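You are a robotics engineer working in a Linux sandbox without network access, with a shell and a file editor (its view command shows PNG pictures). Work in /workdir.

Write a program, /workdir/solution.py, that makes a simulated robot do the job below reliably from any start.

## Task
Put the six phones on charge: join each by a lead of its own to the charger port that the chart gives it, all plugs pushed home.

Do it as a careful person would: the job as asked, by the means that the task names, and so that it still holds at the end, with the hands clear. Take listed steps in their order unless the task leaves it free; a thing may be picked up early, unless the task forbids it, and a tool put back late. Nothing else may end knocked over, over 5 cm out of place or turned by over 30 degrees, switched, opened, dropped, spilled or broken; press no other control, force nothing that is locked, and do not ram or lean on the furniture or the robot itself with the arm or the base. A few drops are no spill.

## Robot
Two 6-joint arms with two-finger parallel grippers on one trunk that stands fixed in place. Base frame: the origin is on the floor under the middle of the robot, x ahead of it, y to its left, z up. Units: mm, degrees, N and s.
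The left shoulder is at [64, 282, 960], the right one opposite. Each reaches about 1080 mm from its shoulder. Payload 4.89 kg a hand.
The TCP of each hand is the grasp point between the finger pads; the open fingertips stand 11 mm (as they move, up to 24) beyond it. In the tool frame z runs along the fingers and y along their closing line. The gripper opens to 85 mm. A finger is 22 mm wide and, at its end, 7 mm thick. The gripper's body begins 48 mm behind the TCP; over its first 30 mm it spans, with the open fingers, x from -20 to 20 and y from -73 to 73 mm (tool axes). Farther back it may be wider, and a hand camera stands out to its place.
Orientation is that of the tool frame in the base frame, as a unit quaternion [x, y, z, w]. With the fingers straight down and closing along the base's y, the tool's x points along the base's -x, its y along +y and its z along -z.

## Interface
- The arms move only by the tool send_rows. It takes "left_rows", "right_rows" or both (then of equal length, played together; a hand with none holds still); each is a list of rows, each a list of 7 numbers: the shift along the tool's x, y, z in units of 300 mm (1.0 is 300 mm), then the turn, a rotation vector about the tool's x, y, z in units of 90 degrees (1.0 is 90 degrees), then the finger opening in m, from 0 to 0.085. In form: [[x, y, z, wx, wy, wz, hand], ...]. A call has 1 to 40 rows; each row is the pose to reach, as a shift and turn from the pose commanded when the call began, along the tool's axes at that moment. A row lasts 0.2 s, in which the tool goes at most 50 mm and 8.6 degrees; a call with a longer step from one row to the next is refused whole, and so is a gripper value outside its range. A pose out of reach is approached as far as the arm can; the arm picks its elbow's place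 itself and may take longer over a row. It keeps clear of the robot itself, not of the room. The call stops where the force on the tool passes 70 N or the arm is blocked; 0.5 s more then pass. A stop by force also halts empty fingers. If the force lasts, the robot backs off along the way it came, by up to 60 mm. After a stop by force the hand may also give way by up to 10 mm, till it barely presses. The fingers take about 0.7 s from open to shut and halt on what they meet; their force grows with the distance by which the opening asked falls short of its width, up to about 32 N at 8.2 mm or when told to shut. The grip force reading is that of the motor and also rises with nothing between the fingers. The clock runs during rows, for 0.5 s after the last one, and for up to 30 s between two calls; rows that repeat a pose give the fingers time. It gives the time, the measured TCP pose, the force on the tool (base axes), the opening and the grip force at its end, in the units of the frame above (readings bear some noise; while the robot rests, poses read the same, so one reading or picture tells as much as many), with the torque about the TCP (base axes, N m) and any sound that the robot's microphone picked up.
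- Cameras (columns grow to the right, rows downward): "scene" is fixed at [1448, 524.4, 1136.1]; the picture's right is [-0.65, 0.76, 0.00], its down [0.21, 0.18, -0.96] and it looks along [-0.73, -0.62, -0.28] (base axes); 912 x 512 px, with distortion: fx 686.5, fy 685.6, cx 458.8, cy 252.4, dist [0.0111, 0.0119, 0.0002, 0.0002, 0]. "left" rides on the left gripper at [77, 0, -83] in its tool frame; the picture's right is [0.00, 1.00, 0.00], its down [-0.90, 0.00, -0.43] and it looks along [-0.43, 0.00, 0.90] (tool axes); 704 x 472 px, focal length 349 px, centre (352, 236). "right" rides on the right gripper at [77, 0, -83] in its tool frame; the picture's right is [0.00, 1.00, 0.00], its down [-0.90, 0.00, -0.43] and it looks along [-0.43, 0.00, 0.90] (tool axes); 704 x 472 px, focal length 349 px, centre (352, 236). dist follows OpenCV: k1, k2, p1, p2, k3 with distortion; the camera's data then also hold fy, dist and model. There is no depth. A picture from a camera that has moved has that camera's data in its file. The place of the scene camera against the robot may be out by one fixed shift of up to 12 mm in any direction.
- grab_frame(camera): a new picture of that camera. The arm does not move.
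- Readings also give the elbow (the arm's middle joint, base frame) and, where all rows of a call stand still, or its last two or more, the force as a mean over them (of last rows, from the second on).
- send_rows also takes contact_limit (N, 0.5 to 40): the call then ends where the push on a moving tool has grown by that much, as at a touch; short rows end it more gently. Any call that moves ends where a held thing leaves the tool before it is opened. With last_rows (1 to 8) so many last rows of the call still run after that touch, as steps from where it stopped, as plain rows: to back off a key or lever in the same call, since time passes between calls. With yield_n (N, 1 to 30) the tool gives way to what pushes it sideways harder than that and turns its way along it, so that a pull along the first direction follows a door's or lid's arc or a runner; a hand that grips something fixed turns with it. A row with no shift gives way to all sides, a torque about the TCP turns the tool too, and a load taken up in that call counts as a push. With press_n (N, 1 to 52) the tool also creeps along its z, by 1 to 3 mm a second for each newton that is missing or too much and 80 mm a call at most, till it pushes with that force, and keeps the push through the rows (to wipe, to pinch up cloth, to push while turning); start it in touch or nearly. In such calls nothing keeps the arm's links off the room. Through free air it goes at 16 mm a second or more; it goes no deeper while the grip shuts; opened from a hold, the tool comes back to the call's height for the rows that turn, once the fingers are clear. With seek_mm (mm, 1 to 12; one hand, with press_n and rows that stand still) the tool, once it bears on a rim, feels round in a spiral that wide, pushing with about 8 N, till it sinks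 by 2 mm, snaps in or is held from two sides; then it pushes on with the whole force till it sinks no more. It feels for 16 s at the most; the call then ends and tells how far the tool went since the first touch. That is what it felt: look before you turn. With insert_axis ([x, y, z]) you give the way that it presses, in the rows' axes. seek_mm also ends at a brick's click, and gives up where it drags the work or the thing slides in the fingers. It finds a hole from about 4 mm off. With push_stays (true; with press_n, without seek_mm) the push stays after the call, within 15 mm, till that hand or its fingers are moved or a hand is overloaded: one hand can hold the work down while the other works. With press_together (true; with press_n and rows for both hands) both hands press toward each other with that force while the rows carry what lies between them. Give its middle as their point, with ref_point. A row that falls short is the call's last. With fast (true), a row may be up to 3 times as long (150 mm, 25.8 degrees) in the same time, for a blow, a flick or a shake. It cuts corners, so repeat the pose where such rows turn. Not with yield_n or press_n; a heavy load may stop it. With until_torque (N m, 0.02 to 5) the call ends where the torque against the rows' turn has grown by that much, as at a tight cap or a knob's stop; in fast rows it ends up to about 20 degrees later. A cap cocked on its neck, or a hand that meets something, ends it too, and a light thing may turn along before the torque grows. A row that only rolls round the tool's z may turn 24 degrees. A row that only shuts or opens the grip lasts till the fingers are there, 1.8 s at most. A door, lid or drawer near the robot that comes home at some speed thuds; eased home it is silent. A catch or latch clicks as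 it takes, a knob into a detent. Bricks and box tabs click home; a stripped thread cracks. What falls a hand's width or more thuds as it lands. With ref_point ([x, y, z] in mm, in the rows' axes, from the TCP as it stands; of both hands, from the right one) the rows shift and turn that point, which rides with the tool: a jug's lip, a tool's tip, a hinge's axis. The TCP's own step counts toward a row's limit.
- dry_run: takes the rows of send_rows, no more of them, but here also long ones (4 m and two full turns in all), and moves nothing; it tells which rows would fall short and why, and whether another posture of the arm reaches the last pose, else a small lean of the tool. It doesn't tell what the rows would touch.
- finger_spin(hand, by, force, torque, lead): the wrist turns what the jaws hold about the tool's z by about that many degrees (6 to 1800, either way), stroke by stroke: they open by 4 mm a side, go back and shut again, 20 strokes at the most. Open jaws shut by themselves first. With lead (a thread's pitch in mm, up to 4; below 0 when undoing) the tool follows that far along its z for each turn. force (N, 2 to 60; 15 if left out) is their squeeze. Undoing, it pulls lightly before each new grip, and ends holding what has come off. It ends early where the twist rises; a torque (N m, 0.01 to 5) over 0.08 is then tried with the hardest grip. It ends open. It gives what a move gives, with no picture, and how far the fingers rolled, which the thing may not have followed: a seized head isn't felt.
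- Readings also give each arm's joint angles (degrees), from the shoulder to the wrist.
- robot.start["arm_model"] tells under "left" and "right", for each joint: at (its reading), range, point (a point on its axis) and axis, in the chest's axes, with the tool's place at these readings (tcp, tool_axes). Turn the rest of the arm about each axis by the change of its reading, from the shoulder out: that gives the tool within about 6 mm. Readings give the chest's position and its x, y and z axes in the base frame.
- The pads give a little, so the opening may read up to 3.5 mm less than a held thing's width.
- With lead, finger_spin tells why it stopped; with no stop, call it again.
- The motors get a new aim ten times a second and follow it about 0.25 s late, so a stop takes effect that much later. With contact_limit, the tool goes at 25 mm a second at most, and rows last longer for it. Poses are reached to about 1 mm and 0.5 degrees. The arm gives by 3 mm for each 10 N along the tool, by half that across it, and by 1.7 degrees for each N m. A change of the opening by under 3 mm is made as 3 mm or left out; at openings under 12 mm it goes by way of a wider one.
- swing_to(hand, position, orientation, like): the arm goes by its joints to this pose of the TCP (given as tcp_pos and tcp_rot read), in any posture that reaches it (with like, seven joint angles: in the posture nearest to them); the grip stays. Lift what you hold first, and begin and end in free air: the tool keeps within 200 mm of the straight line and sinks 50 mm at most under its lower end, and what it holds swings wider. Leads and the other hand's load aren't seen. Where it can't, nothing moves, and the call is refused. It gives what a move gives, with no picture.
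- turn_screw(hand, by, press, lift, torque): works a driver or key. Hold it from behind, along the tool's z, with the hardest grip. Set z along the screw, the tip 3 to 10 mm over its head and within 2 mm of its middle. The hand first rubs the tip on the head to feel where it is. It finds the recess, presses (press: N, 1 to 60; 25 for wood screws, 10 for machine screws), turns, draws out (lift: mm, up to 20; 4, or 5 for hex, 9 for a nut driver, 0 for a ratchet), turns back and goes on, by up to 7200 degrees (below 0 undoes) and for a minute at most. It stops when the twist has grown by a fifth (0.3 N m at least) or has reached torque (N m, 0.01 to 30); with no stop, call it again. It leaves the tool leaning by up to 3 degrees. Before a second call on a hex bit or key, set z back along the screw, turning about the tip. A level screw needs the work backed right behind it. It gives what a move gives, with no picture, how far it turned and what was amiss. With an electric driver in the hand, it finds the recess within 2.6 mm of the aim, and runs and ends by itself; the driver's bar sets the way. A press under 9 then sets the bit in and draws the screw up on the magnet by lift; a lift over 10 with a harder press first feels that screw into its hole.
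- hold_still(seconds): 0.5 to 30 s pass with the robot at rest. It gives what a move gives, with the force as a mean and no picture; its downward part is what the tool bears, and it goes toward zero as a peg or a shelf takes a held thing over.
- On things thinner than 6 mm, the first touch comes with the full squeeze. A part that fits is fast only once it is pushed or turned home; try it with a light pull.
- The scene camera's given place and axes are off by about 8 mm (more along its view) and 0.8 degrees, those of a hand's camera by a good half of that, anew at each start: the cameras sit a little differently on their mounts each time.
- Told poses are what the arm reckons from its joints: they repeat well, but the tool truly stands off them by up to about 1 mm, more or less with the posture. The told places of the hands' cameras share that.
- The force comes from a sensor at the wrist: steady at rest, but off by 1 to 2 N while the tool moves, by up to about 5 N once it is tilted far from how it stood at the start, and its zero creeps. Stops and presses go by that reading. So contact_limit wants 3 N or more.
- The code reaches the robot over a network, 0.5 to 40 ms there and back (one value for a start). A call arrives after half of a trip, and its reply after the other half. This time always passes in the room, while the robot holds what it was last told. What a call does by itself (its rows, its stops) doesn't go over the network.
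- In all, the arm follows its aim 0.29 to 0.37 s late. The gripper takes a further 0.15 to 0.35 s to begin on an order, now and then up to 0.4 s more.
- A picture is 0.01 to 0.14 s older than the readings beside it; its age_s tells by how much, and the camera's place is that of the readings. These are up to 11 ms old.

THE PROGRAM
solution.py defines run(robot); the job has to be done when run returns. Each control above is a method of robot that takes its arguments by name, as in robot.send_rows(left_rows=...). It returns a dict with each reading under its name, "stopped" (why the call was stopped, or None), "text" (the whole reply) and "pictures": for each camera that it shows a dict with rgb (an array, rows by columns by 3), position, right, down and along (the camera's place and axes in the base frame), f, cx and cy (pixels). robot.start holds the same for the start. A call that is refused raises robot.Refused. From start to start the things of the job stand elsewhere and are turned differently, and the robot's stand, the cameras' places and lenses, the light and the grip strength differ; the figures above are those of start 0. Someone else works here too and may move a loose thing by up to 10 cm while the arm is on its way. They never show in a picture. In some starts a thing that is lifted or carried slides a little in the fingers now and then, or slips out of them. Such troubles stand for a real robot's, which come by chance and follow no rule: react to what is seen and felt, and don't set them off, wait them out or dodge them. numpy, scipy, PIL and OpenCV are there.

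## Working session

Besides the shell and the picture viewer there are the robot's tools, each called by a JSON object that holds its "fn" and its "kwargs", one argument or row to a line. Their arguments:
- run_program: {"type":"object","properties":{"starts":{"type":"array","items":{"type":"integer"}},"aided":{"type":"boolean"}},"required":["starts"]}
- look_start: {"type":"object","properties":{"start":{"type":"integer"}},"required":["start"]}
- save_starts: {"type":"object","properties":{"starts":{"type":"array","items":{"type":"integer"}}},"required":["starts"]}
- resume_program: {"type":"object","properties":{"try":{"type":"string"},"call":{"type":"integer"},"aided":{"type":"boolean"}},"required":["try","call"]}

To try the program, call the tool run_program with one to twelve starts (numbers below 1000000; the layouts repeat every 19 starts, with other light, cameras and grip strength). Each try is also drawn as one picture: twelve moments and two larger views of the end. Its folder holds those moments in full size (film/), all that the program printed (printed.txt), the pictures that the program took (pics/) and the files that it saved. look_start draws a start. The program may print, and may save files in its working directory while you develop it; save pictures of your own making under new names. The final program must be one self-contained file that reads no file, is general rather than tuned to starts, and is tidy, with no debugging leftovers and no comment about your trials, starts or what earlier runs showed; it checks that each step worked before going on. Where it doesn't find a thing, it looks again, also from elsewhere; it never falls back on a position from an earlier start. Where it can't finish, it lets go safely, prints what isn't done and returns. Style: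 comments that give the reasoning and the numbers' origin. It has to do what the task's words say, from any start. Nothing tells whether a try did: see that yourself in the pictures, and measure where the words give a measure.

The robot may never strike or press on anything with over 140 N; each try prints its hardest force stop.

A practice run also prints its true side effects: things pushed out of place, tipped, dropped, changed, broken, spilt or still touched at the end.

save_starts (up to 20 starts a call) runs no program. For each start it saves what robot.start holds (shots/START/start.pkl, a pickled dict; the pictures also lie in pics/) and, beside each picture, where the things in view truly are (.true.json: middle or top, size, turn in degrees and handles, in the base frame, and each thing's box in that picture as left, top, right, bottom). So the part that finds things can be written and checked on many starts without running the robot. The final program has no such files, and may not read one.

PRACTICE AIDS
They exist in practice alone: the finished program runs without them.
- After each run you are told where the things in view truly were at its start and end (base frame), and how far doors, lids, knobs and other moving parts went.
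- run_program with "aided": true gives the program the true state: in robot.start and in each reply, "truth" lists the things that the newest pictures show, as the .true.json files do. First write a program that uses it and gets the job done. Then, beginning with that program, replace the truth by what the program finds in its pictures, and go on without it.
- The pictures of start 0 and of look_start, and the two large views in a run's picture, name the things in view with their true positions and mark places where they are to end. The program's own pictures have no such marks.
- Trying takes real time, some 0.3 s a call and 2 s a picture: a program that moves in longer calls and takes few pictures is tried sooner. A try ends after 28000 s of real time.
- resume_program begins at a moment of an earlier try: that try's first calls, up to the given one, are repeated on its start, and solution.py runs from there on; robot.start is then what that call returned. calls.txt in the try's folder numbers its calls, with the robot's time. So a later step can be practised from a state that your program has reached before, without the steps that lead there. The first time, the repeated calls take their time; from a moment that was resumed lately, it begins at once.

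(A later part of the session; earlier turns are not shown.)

View /workdir/runs/043_start319/film.png

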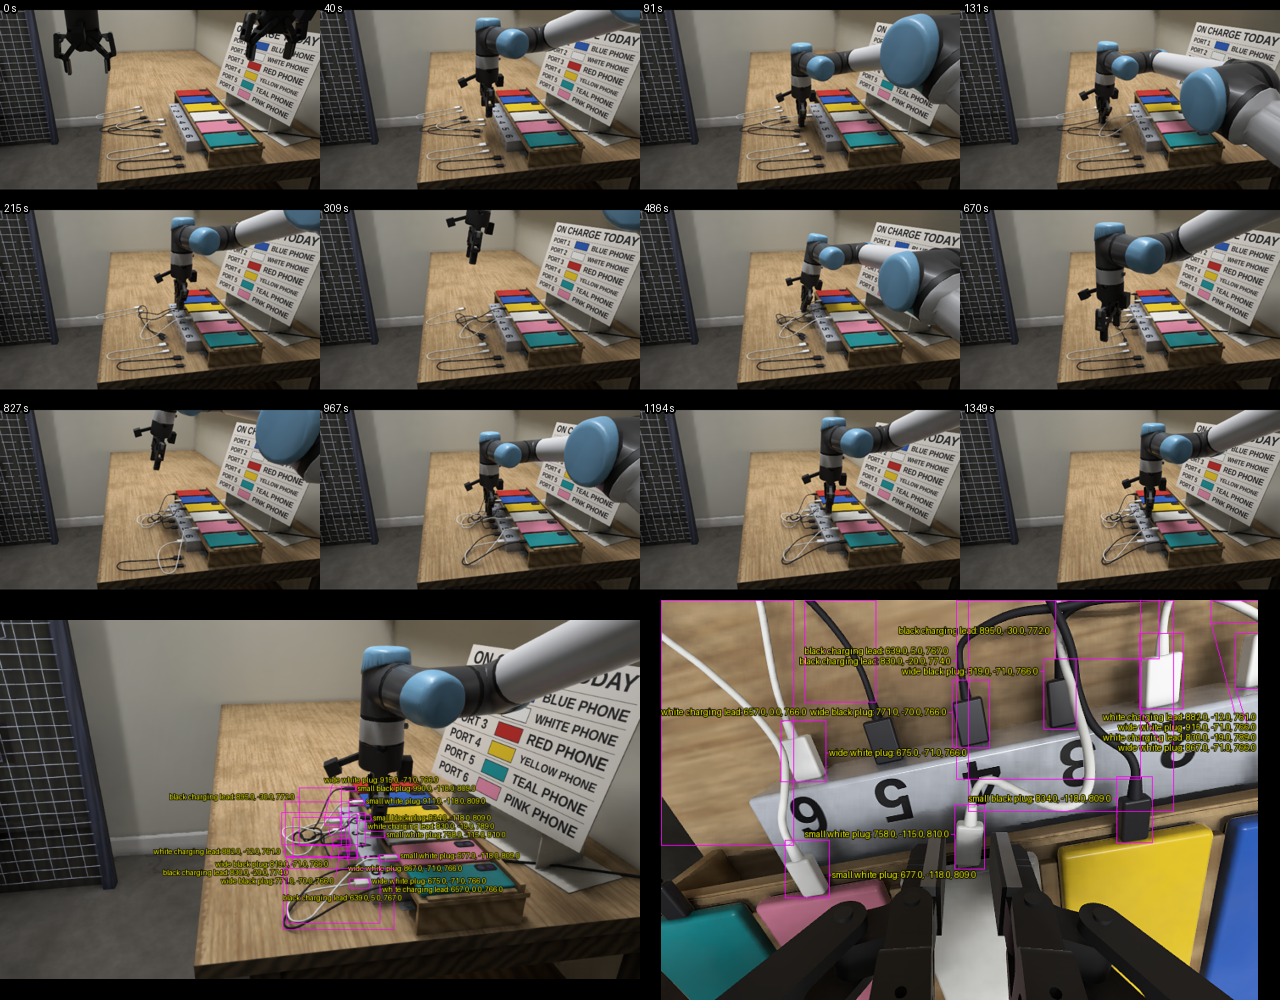

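```bash
cd /workdir; sed -n '690,800p' runs/043_start315/log.txt | cut -c1-200
```

```text
    r 1 aim [ 983.6 -105.1  821.3] at [ 983.6 -105.   821.3] F [-2.2  0.5 -3.2] gap 22.9 t 846.1  
    r 5 aim [ 964.8 -105.   856.2] at [ 965.3 -106.7  855.5] F [-1.8  0.1 -3.5] gap 22.9 t 847.8  
    r 10 aim [728.1 -62.2 833. ] at [727.8 -62.5 834.3] F [-0.8 -0.4 -0.8] gap 0.0 t 850.5  
    r 19 aim [771.1 -62.3 798. ] at [770.9 -62.5 797.4] F [-0.8 -0.6  0.1] gap 0.0 t 855.0  
    r 1 aim [771.  -62.4 797.8] at [770.8 -62.5 797.5] F [-1.  -0.7 -0.1] gap 23.9 t 856.5  
    r 5 aim [771.1 -62.3 787.5] at [770.9 -62.4 787.6] F [-0.6 -0.4  0. ] gap 23.9 t 858.1  
    r 1 aim [771.  -62.3 787.5] at [771.3 -62.3 787.8] F [2.2 0.1 0.1] gap 16.1 t 859.4  
    r 10 aim [771.1 -62.3 787.6] at [771.1 -62.8 788.4] F [ 3.5 22.2  1.1] gap 16.1 t 862.1  
PUSHED port 4 [-0.2 -0.5  0.6] [ 3.5 22.2  1.1]
    r 4 aim [771.1 -62.8 788.4] at [771.3 -62.3 787.9] F [0.  0.6 2.7] gap 16.1 t 863.6  
    r 1 aim [771.3 -62.3 787.9] at [771.4 -62.3 787. ] F [-0.8  0.3  0.7] gap 24.8 t 864.8  
    r 4 aim [771.4 -62.3 856.2] at [770.8 -62.5 854.8] F [-1.6 -0.1 -1.4] gap 24.8 t 866.3  
    r 7 aim [ 833.8 -110.7  875.5] at [ 834.5 -111.3  876.5] F [-0.1 -0.1  0.1] gap 0.0 t 868.4  ['heard: pop']
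    r 11 aim [ 833.8 -110.7  840.5] at [ 833.4 -110.5  840.6] F [-1.  -0.4  0.3] gap 0.0 t 871.3  
    r 1 aim [ 833.7 -110.6  840.5] at [ 833.4 -110.5  840.7] F [-0.9 -0.4  0. ] gap 20.1 t 872.8  
    r 5 aim [ 833.8 -110.7  831. ] at [ 833.5 -110.7  831.3] F [-1.1 -0.5 -0.4] gap 20.1 t 874.5  
    r 1 aim [ 833.7 -110.7  831.1] at [ 833.5 -110.7  831.3] F [-0.6 -0.5 -0.2] gap 12.1 t 875.7  
    r 10 aim [ 833.6 -110.7  831.2] at [ 833.8 -111.3  831.7] F [ 1.5 22.2  0.2] gap 12.1 t 878.4  
PUSHED phone 4 from the robot [ 0.3 -0.6  0.4] [ 1.5 22.2  0.2]
    r 4 aim [ 833.8 -111.3  831.7] at [ 833.9 -110.7  831.2] F [-0.5  0.6  1.9] gap 12.1 t 879.9  
    r 1 aim [ 833.9 -110.7  831.2] at [ 833.7 -110.8  830.9] F [-0.8 -0.2  0.2] gap 20.8 t 881.4  
    r 3 aim [ 833.7 -110.8  856.2] at [ 833.5 -110.9  855.6] F [-0.1  0.4  0.2] gap 20.8 t 882.6  
    r 7 aim [723.1 -62.2 833. ] at [722.8 -62.7 832.7] F [ 0.3 -0.5  0.8] gap 0.0 t 884.7  
    r 10 aim [723.1 -62.2 798. ] at [722.9 -62.5 797.6] F [ 0.  -0.4  0.8] gap 0.0 t 887.4  
    r 1 aim [723.1 -62.3 797.9] at [722.9 -62.5 797.7] F [-0.5 -0.1  1. ] gap 23.9 t 888.9  
    r 5 aim [723.1 -62.2 787.5] at [723.1 -62.4 787.6] F [-0.1  0.1 -0.4] gap 23.9 t 890.6  
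    r 1 aim [723.1 -62.3 787.5] at [723.2 -62.3 787.6] F [ 0.4  0.2 -0.1] gap 16.1 t 891.8  
    r 10 aim [723.1 -62.3 787.6] at [723.  -62.9 788. ] F [ 2.3 22.6 -0.2] gap 16.1 t 894.5  
PUSHED port 5 [-0.2 -0.6  0.4] [ 2.3 22.6 -0.2]
    r 4 aim [723.  -62.9 788. ] at [723.2 -62.3 787.5] F [-0.2 -2.6  2.6] gap 16.1 t 896.0  
    r 1 aim [723.2 -62.3 787.5] at [723.  -60.9 787.6] F [-1.  -0.6 -0.3] gap 24.8 t 897.3  
    r 4 aim [723.  -60.9 856.2] at [722.7 -61.  855.4] F [-0.3 -0.2 -0.3] gap 24.8 t 898.8  
    r 8 aim [ 600.1 -110.7  875.5] at [ 600.4 -110.6  875.2] F [-0.1 -0.3 -0.1] gap 0.0 t 901.0  
    r 10 aim [ 600.1 -110.7  840.5] at [ 600.  -110.9  840.3] F [-0.7 -0.1  1. ] gap 0.0 t 903.7  
    r 1 aim [ 600.  -110.8  840.4] at [ 600.  -110.9  840.3] F [-0.5 -0.2  1. ] gap 20.1 t 905.2  
    r 5 aim [ 600.1 -110.7  831. ] at [ 600.4 -110.8  830.7] F [-0.6  0.5  0.4] gap 20.1 t 906.9  
    r 1 aim [ 600.2 -110.7  830.9] at [ 600.4 -110.8  830.8] F [-0.5  0.9  0.5] gap 12.1 t 908.4  
    r 10 aim [ 600.2 -110.8  830.9] at [ 599.7 -111.9  831.1] F [ 1.5 22.9  0.4] gap 12.1 t 911.0  
PUSHED phone 1 from the robot [-0.7 -1.1  0.3] [ 1.5 22.9  0.4]
    r 4 aim [ 599.7 -111.9  831.1] at [ 600.1 -110.6  830.8] F [-0.1 -2.9  0.6] gap 12.1 t 912.5  
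    r 1 aim [ 600.1 -110.6  830.8] at [ 599.8 -109.6  830.8] F [-0.9 -0.3 -0.3] gap 20.8 t 913.8  
    r 3 aim [ 599.8 -109.6  856.2] at [ 600.4 -109.9  856.4] F [ 0.2 -0.2  0.2] gap 20.8 t 915.1  
-- state 477
    r 8 aim [743.1 -64.3 833. ] at [743.6 -64.5 833. ] F [-0.7 -0.5  0. ] gap 0.0 t 917.4  
    r 14 aim [723.1 -64.2 798. ] at [723.8 -64.  798.1] F [-0.2 -0.3 -0.1] gap 0.0 t 920.8  
    r 1 aim [723.3 -64.2 798. ] at [723.8 -64.  798.2] F [ 0.1 -0.5 -0.2] gap 23.9 t 922.1  
    r 5 aim [723.1 -64.2 787.5] at [722.6 -64.4 787.2] F [-0.9 -0.4  0.5] gap 23.9 t 923.8  
    r 1 aim [723.  -64.3 787.4] at [723.  -64.3 787.3] F [1.6 0.2 0.6] gap 16.1 t 925.3  
    r 9 aim [723.  -42.3 787.3] at [722.9 -42.1 786.8] F [-0.4  0.  -0.3] gap 16.1 t 927.8  ['heard: pop']
    r 4 aim [722.6 -42.1 856.2] at [722.3 -42.7 856.5] F [-0.5 -0.3  0. ] gap 16.1 t 931.2  
insert port 5 [723.6 -64.3 787.3] -0.4259863687095633 [0. 3. 0.]
    r 5 aim [723.2 -48.3 807.3] at [722.9 -48.2 807.2] F [-0.4  0.  -0.1] gap 16.1 t 932.9  
    r 7 aim [723.2 -51.3 787.3] at [724.1 -51.4 787.9] F [-0.1  0.4  0.3] gap 16.1 t 935.0  
  picture 487
    r 10 aim [724.1 -51.4 787.9] at [723.4 -64.7 787.9] F [ 1.6 22.3 -2.6] gap 16.1 t 937.7  ['heard: snap']
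  try 0 0 depth 9.0 True
    r 4 aim [723.4 -64.7 787.9] at [723.5 -64.2 787.4] F [ 0.  -2.9 -0.4] gap 16.1 t 939.2  
SEATED port 5 (0, 0) off [-0.1  0.1  0.1] F [ 0.  -2.9 -0.4]
    r 1 aim [723.5 -64.2 787.4] at [723.4 -63.2 787.3] F [-0.2  0.2 -0.4] gap 24.8 t 940.5  
    r 4 aim [723.4 -63.2 856.2] at [722.8 -63.3 855.6] F [-0.4 -0.2 -0.1] gap 24.8 t 942.0  
-- state 491
    r 8 aim [ 853.8 -112.7  875.5] at [ 853.4 -112.8  876.6] F [-0.5  0.3 -0.9] gap 0.0 t 944.3  
    r 14 aim [ 833.8 -112.7  840.5] at [ 833.4 -112.9  840. ] F [-0.8  0.7  0.1] gap 0.0 t 947.7  
    r 1 aim [ 833.7 -112.8  840.4] at [ 833.4 -112.9  840. ] F [-0.6  0.7 -0.2] gap 20.1 t 949.0  
    r 5 aim [ 833.8 -112.7  831. ] at [ 833.8 -113.   830.8] F [ 0.   0.  -0.1] gap 20.1 t 950.7  
    r 1 aim [ 833.8 -112.8  830.9] at [ 833.8 -113.   830.9] F [-0.2  0.2  0. ] gap 12.1 t 952.2  
    r 9 aim [833.8 -91.  830.9] at [834.  -91.  831.1] F [-1.  -0.3 -0.1] gap 12.1 t 954.7  ['heard: pop']
    r 4 aim [833.9 -91.  856.2] at [834.  -91.1 856.5] F [-0.5  0.1 -0.7] gap 12.1 t 956.5  
insert phone 4 from the robot [ 834.5 -113.1  830.9] -0.30611977194414447 [0. 3. 0.]
    r 3 aim [834.2 -99.6 850.9] at [833.9 -99.7 850.8] F [-0.6 -0.3  0.4] gap 12.1 t 957.8  
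    r 7 aim [ 834.2 -102.6  830.9] at [ 834.3 -102.6  830.8] F [-0.3  0.5  0.7] gap 12.1 t 959.9  
  picture 501
   in hand  [-0.3  0.5  0.7] 90.0 89 [805.0, 812.0]
    r 10 aim [ 834.2 -102.6  830.9] at [ 834.1 -113.6  831.4] F [ 0.8 22.8 -0.1] gap 12.1 t 962.6  ['heard: snap']
  try 0 0 depth 6.5 True
    r 4 aim [ 834.1 -113.6  831.4] at [ 834.1 -112.7  831. ] F [ 0.2 -2.   2.2] gap 12.1 t 964.1  
SEATED phone 4 from the robot (0, 0) off [-0.4  0.4  0.1] F [ 0.2 -2.   2.2]
    r 1 aim [ 834.1 -112.7  831. ] at [ 834.1 -111.6  830.9] F [-0.5  0.3 -0.7] gap 20.8 t 965.4  
    r 3 aim [ 834.1 -111.6  856.2] at [ 834.  -111.9  855.5] F [-0.8  0.1 -0.5] gap 20.8 t 966.7  
-- state 505
    r 7 aim [ 892.2 -112.8  875.5] at [ 892.4 -113.7  875.7] F [-0.5 -0.2  0.1] gap 0.0 t 968.8  
    r 14 aim [ 912.2 -112.9  840.5] at [ 911.6 -112.9  839.9] F [-0.8  0.5  0.2] gap 0.0 t 972.2  
    r 1 aim [ 912.  -112.9  840.3] at [ 911.6 -113.   839.9] F [-0.5 -0.2  0.2] gap 20.1 t 973.5  
    r 5 aim [ 912.2 -112.9  831. ] at [ 912.7 -112.9  831.3] F [-0.2  0.4  0.1] gap 20.1 t 975.2  
    r 1 aim [ 912.3 -112.9  831.1] at [ 912.7 -112.9  831.4] F [-0.4  0.2  0.2] gap 12.1 t 976.5  
    r 9 aim [912.7 -90.9 831.4] at [912.6 -91.3 830.8] F [ 0.  -0.6  0. ] gap 12.1 t 979.0  ['heard: pop']
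    r 3 aim [912.6 -91.3 856.2] at [912.5 -91.2 856.1] F [-0.4 -0.3  0. ] gap 12.1 t 980.7  
insert phone 5 from the robot [ 912.7 -112.7  831.3] -0.345444530935409 [0. 3. 0.]
    r 3 aim [912.4 -99.2 851.3] at [912.9 -99.5 852. ] F [-1.2  0.3 -0.4] gap 12.1 t 982.0  
    r 8 aim [ 912.4 -102.2  831.3] at [ 912.7 -102.6  830.6] F [ 0.  -0.5  0.3] gap 12.1 t 984.2  
  picture 515
   in hand  [-0.7  1.   0.2] 90.0 90 [805.0, 811.0]
    r 10 aim [ 912.5 -102.3  831.1] at [ 911.6 -113.4  831.8] F [ 2.3 21.5 -0.4] gap 12.1 t 986.9  ['heard: snap']
  try 0 0 depth 6.7 True
    r 4 aim [ 911.6 -113.4  831.8] at [ 911.9 -113.   831.5] F [-0.7  4.2  1.1] gap 12.1 t 988.4  
SEATED phone 5 from the robot (0, 0) off [-0.8 -0.3  0.2] F [-0.7  4.2  1.1]
    r 1 aim [ 911.9 -113.   831.5] at [ 911.9 -112.9  831.5] F [-1.  -0.1  0.1] gap 20.8 t 990.1  
    r 4 aim [ 911.9 -112.9  856.2] at [ 911.9 -114.7  855.9] F [-0.3  0.2 -0.9] gap 20.8 t 991.6  
-- state 519
    r 8 aim [ 776.2 -112.3  875.5] at [ 776.7 -111.8  875.5] F [ 0.1 -0.4  0.3] gap 0.0 t 993.9  
    r 14 aim [ 756.2 -112.3  840.5] at [ 757.  -111.9  840.7] F [-1.1  0.2 -0.4] gap 0.0 t 997.4  
    r 1 aim [ 756.4 -112.2  840.6] at [ 756.9 -111.8  840.7] F [-0.3  0.7 -0.1] gap 20.1 t 998.9  
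    r 5 aim [ 756.2 -112.3  831. ] at [ 756.2 -112.7  830.8] F [-0.4  0.4 -0.1] gap 20.1 t 1000.5  
    r 1 aim [ 756.2 -112.4  830.9] at [ 756.2 -112.7  830.8] F [-0.7  0.2  0. ] gap 0.0 t 1002.0  
TROUBLE a small plug has left its hole
    r 1 aim [ 756.2 -112.5  830.9] at [ 756.2 -112.7  830.8] F [-0.6  0.   0. ] gap 9.9 t 1003.3  
    r 3 aim [ 756.1 -112.7  856.2] at [ 755.8 -112.7  856.5] F [-0.6 -0.4 -0.3] gap 9.9 t 1004.6  
-- state 526
-- state 526
    r 8 aim [ 760.7   -3.3 1029.4] at [ 762.    -3.5 1028.8] F [-0.6 -0.4  0.5] gap 84.9 t 1006.9  
  picture 528
```

```bash
cd /workdir; sed -n '985,1060p;1108,1125p;1140,1210p' runs/043_start315/log.txt | grep -v "gap 8[45]\.\|picture" | cut -c1-180
```

```text
inspect port 1 ww(916,-67,90 q0.46 z764.9 t-3.0) 0.27 [(180.0, 90)]
inspect phone 5 from the robot sw(913,-116,90 q0.77 z809.1 t3.0) 0.27 [(-180.0, 90)]
inspect port 2 ww(868,-67,90 q0.80 z765.5 t0.0) 0.00 [(180.0, 90)]
inspect phone 3 from the robot sw(756,-115,90 q0.71 z808.5 t0.0) 0.00 [(0.0, 90)]
inspect port 6 ww(676,-66,90 q0.68 z765.5 t0.0) 0.00 [(180.0, 90)]
inspect phone 2 from the robot sw(678,-115,90 q0.71 z808.5 t0.0) 0.00 [(-180.0, 90)]
inspect port 3 wb(820,-66,90 q0.58 z765.5 t0.0) 0.00 [(180.0, 87)]
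inspect phone 6 from the robot sb(990,-116,92 q0.58 z808.5 t0.0) 0.56 [(-177.0, 89)]
inspect port 4 wb(772,-66,88 q0.53 z765.5 t0.0) 0.56 [(179.0, 95)]
inspect phone 4 from the robot sb(834,-116,90 q0.76 z808.5 t0.0) 0.00 [(-180.0, 89)]
inspect port 5 wb(724,-66,90 q0.66 z765.5 t0.0) 0.00 []
inspect phone 1 from the robot sb(600,-116,91 q0.57 z808.5 t0.0) 0.28 []
stands out port 1 -0.08
stands out phone 5 from the robot -0.35
stands out port 2 -0.09
stands out phone 3 from the robot -0.23
stands out port 6 0.08
stands out phone 2 from the robot -0.27
stands out port 3 0.17
stands out phone 6 from the robot 1.09
stands out port 4 1.48
stands out phone 4 from the robot 0.91
stands out port 5 -0.46
stands out phone 1 from the robot 0.23
    r 9 aim [784.1 -62.4 833. ] at [784.  -62.7 832.4] F [-0.5 -0.4  0.4] gap 0.0 t 1221.5  
    r 12 aim [771.1 -62.3 798. ] at [771.4 -62.3 797.7] F [ 0.1 -0.3  0.1] gap 0.0 t 1224.6  
    r 1 aim [771.2 -62.3 797.9] at [771.5 -62.4 797.7] F [ 0.3 -0.2  0. ] gap 23.9 t 1225.8  
    r 5 aim [771.1 -62.3 787.5] at [771.  -62.6 787.9] F [ 0.8 -1.3  1.8] gap 23.9 t 1227.5  
    r 1 aim [771.1 -62.4 787.6] at [771.3 -62.7 787.6] F [ 1.5 -0.5  2.2] gap 16.1 t 1228.8  
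    r 10 aim [771.1 -62.5 787.6] at [771.2 -64.1 788. ] F [ 2.5 21.6  1.1] gap 16.1 t 1231.5  
PUSHED port 4 [-0.1 -1.4  0.4] [ 2.5 21.6  1.1]
    r 4 aim [771.2 -64.1 788. ] at [771.4 -63.6 787.6] F [1.  2.2 1.6] gap 16.1 t 1233.0  
    r 1 aim [771.4 -63.6 787.6] at [771.2 -64.6 786.7] F [ 0.2 -0.2  0.7] gap 24.8 t 1234.2  
    r 4 aim [771.1 -64.6 856.2] at [771.3 -64.9 855.9] F [-1.  -1.5 -1.6] gap 24.8 t 1235.7  
inspect port 1 ww(916,-67,89 q0.46 z765.5 t0.0) 0.28 [(180.0, 90)]
inspect phone 5 from the robot sw(913,-116,90 q0.77 z809.1 t3.0) 0.27 [(-180.0, 90)]
inspect port 2 ww(868,-67,90 q0.74 z765.5 t0.0) 0.00 [(180.0, 90)]
inspect phone 3 from the robot sw(754,-116,102 q0.61 z809.6 t6.0) 3.38 [(15.0, 87)]
inspect port 6 ww(676,-66,90 q0.67 z765.5 t0.0) 0.00 [(180.0, 90)]
inspect phone 2 from the robot sw(678,-115,90 q0.72 z809.1 t3.0) 0.27 [(-180.0, 90)]
inspect port 3 wb(820,-66,89 q0.58 z766.1 t3.0) 0.39 [(180.0, 88)]
inspect phone 6 from the robot sb(990,-116,93 q0.56 z808.5 t0.0) 0.83 [(-176.0, 89)]
inspect port 4 wb(772,-66,90 q0.43 z767.4 t9.0) 0.82 [(-180.0, 93)]
inspect phone 4 from the robot sb(834,-116,91 q0.73 z807.9 t-3.0) 0.39 [(-179.0, 94)]
inspect port 5 wb(724,-66,90 q0.68 z765.5 t0.0) 0.00 []
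inspect phone 1 from the robot sb(600,-116,91 q0.56 z808.5 t0.0) 0.28 []
-- state 668
    r 10 aim [ 752.9 -112.6  875.5] at [ 753.3 -112.3  874.6] F [-0.4  0.   0.1] gap 0.0 t 1250.6  
    r 10 aim [ 752.9 -112.6  840.5] at [ 752.6 -113.1  840.8] F [-0.6  0.4  0.3] gap 0.0 t 1253.2  
    r 1 aim [ 752.8 -112.7  840.6] at [ 752.6 -113.1  840.8] F [-0.7  0.5 -0.2] gap 20.1 t 1254.5  
    r 5 aim [ 752.9 -112.6  831. ] at [ 752.7 -113.2  837.9] F [-0.1  0.6  1. ] gap 20.1 t 1255.8 stopped in row 4 (right hand): the force on the tool changed by as muc 
TROUBLE the way to the plug in phone 3 from the robot is barred
    r 3 aim [ 752.7 -113.2  856.2] at [ 753.  -112.9  856.3] F [-0.8 -0.6 -0.4] gap 20.1 t 1257.1  
-- state 673
    r 6 aim [ 772.9 -112.6  875.5] at [ 772.3 -112.9  875.2] F [-1.1 -0.1  0. ] gap 0.0 t 1259.0  
    r 13 aim [ 752.9 -112.6  840.5] at [ 752.9 -113.   840.2] F [ 0.3 -0.1 -0.6] gap 0.0 t 1262.2  
    r 1 aim [ 752.9 -112.7  840.4] at [ 752.9 -113.   840.2] F [-0.3 -0.2 -0.6] gap 20.1 t 1263.7  
    r 5 aim [ 752.9 -112.6  831. ] at [ 753.  -113.1  837.8] F [-0.5 -0.3  1.1] gap 20.1 t 1265.0 stopped in row 4 (right hand): the force on the tool changed by as muc 
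    r 1 aim [ 753.  -112.6  840.5] at [ 753.2 -112.6  840.6] F [-0.9 -0.2 -0.3] gap 20.1 t 1326.7  
    r 5 aim [ 752.9 -112.6  831. ] at [ 753.2 -112.5  836.7] F [-0.3 -0.3 -0.6] gap 20.1 t 1328.0 stopped in row 4 (right hand): the force on the tool changed by as muc 
TROUBLE the way to the plug in phone 3 from the robot is barred
    r 3 aim [ 753.2 -112.5  856.2] at [ 752.7 -112.9  856.6] F [ 0.3 -0.2 -0.7] gap 20.1 t 1329.2  
-- state 713
    r 6 aim [ 752.9 -112.6  875.5] at [ 753.3 -112.6  875.7] F [-0.4  0.7 -0.3] gap 0.0 t 1331.1  
    r 11 aim [ 752.9 -112.6  840.5] at [ 753.8 -112.6  840.7] F [-0.6  0.2  0.2] gap 0.0 t 1334.0  
    r 1 aim [ 753.2 -112.6  840.6] at [ 753.8 -112.6  840.7] F [-0.4 -0.1  0.6] gap 20.1 t 1335.5  
    r 5 aim [ 752.9 -112.6  831. ] at [ 753.3 -112.4  830.6] F [-0.7  0.4 -0.2] gap 20.1 t 1337.2  
    r 1 aim [ 753.  -112.5  830.9] at [ 753.2 -112.4  830.6] F [-0.7  0.1 -0.1] gap 12.1 t 1338.4  
    r 9 aim [753.2 -90.4 830.6] at [753.7 -90.4 830.6] F [-0.7 -0.2 -0.1] gap 12.1 t 1340.9  ['heard: pop']
    r 4 aim [753.7 -90.4 856.2] at [753.4 -90.5 856.4] F [-0.6  0.5 -0.8] gap 12.1 t 1342.8  
insert phone 3 from the robot [ 756.5 -112.1  830.6] -0.7009391165956627 [0. 3. 0.]
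    r 4 aim [755.8 -98.6 850.6] at [755.4 -98.3 850.2] F [-0.6 -0.1 -0.5] gap 12.1 t 1344.3  
    r 7 aim [ 755.8 -101.6  830.6] at [ 755.8 -101.2  830.4] F [-0.3 -0.3 -0.1] gap 12.1 t 1346.4  
   in hand  [-0.8  2.6  0.7] 270.0 88 [805.0, 813.0]
    r 10 aim [ 755.8 -101.5  830.5] at [ 755.7 -115.1  830.8] F [ 1.9 21.5 -1.4] gap 12.1 t 1349.1  ['heard: snap']
inspect port 1 ww(916,-67,89 q0.45 z764.9 t-3.0) 0.39 [(180.0, 90)]
inspect phone 5 from the robot sw(913,-116,90 q0.78 z809.1 t3.0) 0.27 [(-180.0, 90)]
inspect port 2 ww(868,-67,90 q0.74 z765.5 t0.0) 0.00 [(180.0, 90)]
inspect phone 3 from the robot sw(756,-115,90 q0.71 z809.1 t3.0) 0.27 [(0.0, 89)]
inspect port 6 ww(676,-66,90 q0.68 z765.5 t0.0) 0.00 [(180.0, 90)]
inspect phone 2 from the robot sw(678,-115,90 q0.71 z808.5 t0.0) 0.00 [(-180.0, 90)]
inspect port 3 wb(820,-66,89 q0.59 z766.1 t3.0) 0.39 [(180.0, 88)]
inspect phone 6 from the robot sb(990,-116,93 q0.59 z807.9 t-3.0) 0.88 [(-176.0, 89)]
inspect port 4 wb(772,-67,90 q0.45 z768.0 t12.0) 1.09 [(-180.0, 93)]
inspect phone 4 from the robot sb(834,-116,90 q0.69 z808.5 t0.0) 0.00 [(-179.0, 94)]
inspect port 5 wb(724,-66,90 q0.71 z765.5 t0.0) 0.00 []
inspect phone 1 from the robot sb(600,-116,91 q0.59 z808.5 t0.0) 0.28 []
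-- state 741
    r 9 aim [771.1 -64.3 833. ] at [771.  -63.5 833.3] F [-0.5  1.  -0.2] gap 0.0 t 1367.9  
    r 11 aim [771.1 -64.3 798. ] at [771.3 -64.2 797.4] F [ 0.3  1.2 -0.3] gap 0.0 t 1370.7  
    r 1 aim [771.2 -64.3 797.8] at [771.4 -64.2 797.4] F [0.9 1.2 0.1] gap 23.9 t 1372.2  
    r 5 aim [771.1 -64.3 787.5] at [771.7 -64.3 788.5] F [0.1 0.4 1.3] gap 23.9 t 1373.9  
    r 1 aim [771.7 -64.3 788.5] at [771.3 -64.4 787.6] F [-0.4  0.6  0.4] gap 16.1 t 1375.4  
    r 9 aim [771.3 -42.4 787.6] at [772.6 -44.5 787.7] F [ 2.6 -5.   2.4] gap 16.1 t 1377.8  ['heard: pop']
    r 4 aim [772.3 -44.5 856.2] at [771.3 -42.6 855.2] F [ 0.4 -1.2 -1.8] gap 16.1 t 1381.3  
insert port 4 [771.6 -64.3 787.5] -0.7412092117804998 [13.  3.  0.]
    r 5 aim [783.9 -48.3 807.5] at [783.6 -48.2 808. ] F [-0.2 -0.3  0.9] gap 16.1 t 1383.0  
    r 10 aim [770.9 -51.3 787.5] at [771.1 -51.1 787.8] F [ 0.  -1.4  0.7] gap 16.1 t 1385.6  
   in hand  [-1.1 -0.3  0.2] 90.0 93 [761.0, 771.0]
    r 10 aim [770.9 -51.2 787.6] at [770.9 -64.8 787.8] F [ 4.2 20.4 -3.3] gap 16.1 t 1388.3  ['heard: snap']
  try 0 0 depth 9.1 True
    r 4 aim [770.9 -64.8 787.8] at [771.2 -64.3 787.4] F [ 0.3  1.9 -1.5] gap 16.1 t 1389.8  
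SEATED port 4 (0, 0) off [-0.4 -0.  -0.1] F [ 0.3  1.9 -1.5]
    r 1 aim [771.2 -64.3 787.4] at [771.2 -64.3 787.6] F [-0.4  1.3 -0.6] gap 24.8 t 1391.1  
    r 5 aim [771.2 -64.3 856.2] at [770.5 -64.4 855.4] F [-0.8  0.2  0.2] gap 24.8 t 1392.8  
inspect port 1 ww(916,-67,89 q0.47 z765.5 t0.0) 0.28 [(180.0, 90)]
inspect phone 5 from the robot sw(913,-116,90 q0.77 z809.1 t3.0) 0.27 [(-180.0, 90)]
inspect port 2 ww(868,-67,90 q0.82 z765.5 t0.0) 0.00 [(-180.0, 90)]
inspect phone 3 from the robot sw(756,-115,91 q0.69 z808.5 t0.0) 0.28 [(2.0, 91)]
inspect port 6 ww(675,-66,91 q0.66 z765.5 t0.0) 0.28 [(180.0, 90)]
inspect phone 2 from the robot sw(678,-115,90 q0.71 z808.5 t0.0) 0.00 [(-180.0, 90)]
inspect port 3 wb(820,-66,89 q0.66 z765.5 t0.0) 0.28 [(179.0, 89)]
inspect phone 6 from the robot sb(990,-116,93 q0.55 z808.5 t0.0) 0.83 [(-176.0, 89)]
inspect port 4 wb(772,-66,90 q0.64 z765.5 t0.0) 0.00 [(-180.0, 92)]
inspect phone 4 from the robot sb(832,-116,102 q0.56 z807.4 t-6.0) 3.38 [(-168.0, 93)]
inspect port 5 wb(724,-66,90 q0.66 z765.5 t0.0) 0.00 []
inspect phone 1 from the robot sb(600,-116,91 q0.56 z807.9 t-3.0) 0.39 []
-- state 769
    r 8 aim [ 831.2 -113.   875.5] at [ 831.5 -112.7  875.4] F [-0.3  0.1 -0.3] gap 0.0 t 1406.9  
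    r 10 aim [ 831.2 -113.   840.5] at [ 831.4 -112.5  840.8] F [-0.5  0.2  0.2] gap 0.0 t 1409.6  
    r 1 aim [ 831.3 -112.9  840.6] at [ 831.4 -112.5  840.8] F [-0.7  0.2  0.2] gap 20.1 t 1411.1  
    r 5 aim [ 831.2 -113.   831. ] at [ 831.6 -112.7  837.9] F [-0.7  1.1  1.2] gap 20.1 t 1412.3 stopped in row 3 (right hand): the force on the tool changed by as muc 
TROUBLE the way to the plug in phone 4 from the robot is barred
    r 3 aim [ 831.6 -112.7  856.2] at [ 831.4 -112.6  856. ] F [ 0.1  0.2 -0.7] gap 20.1 t 1413.5  
-- state 774
    r 6 aim [ 851.2 -113.   875.5] at [ 851.4 -112.5  875.3] F [-1.1  0.3  0.6] gap 0.0 t 1415.4  
```

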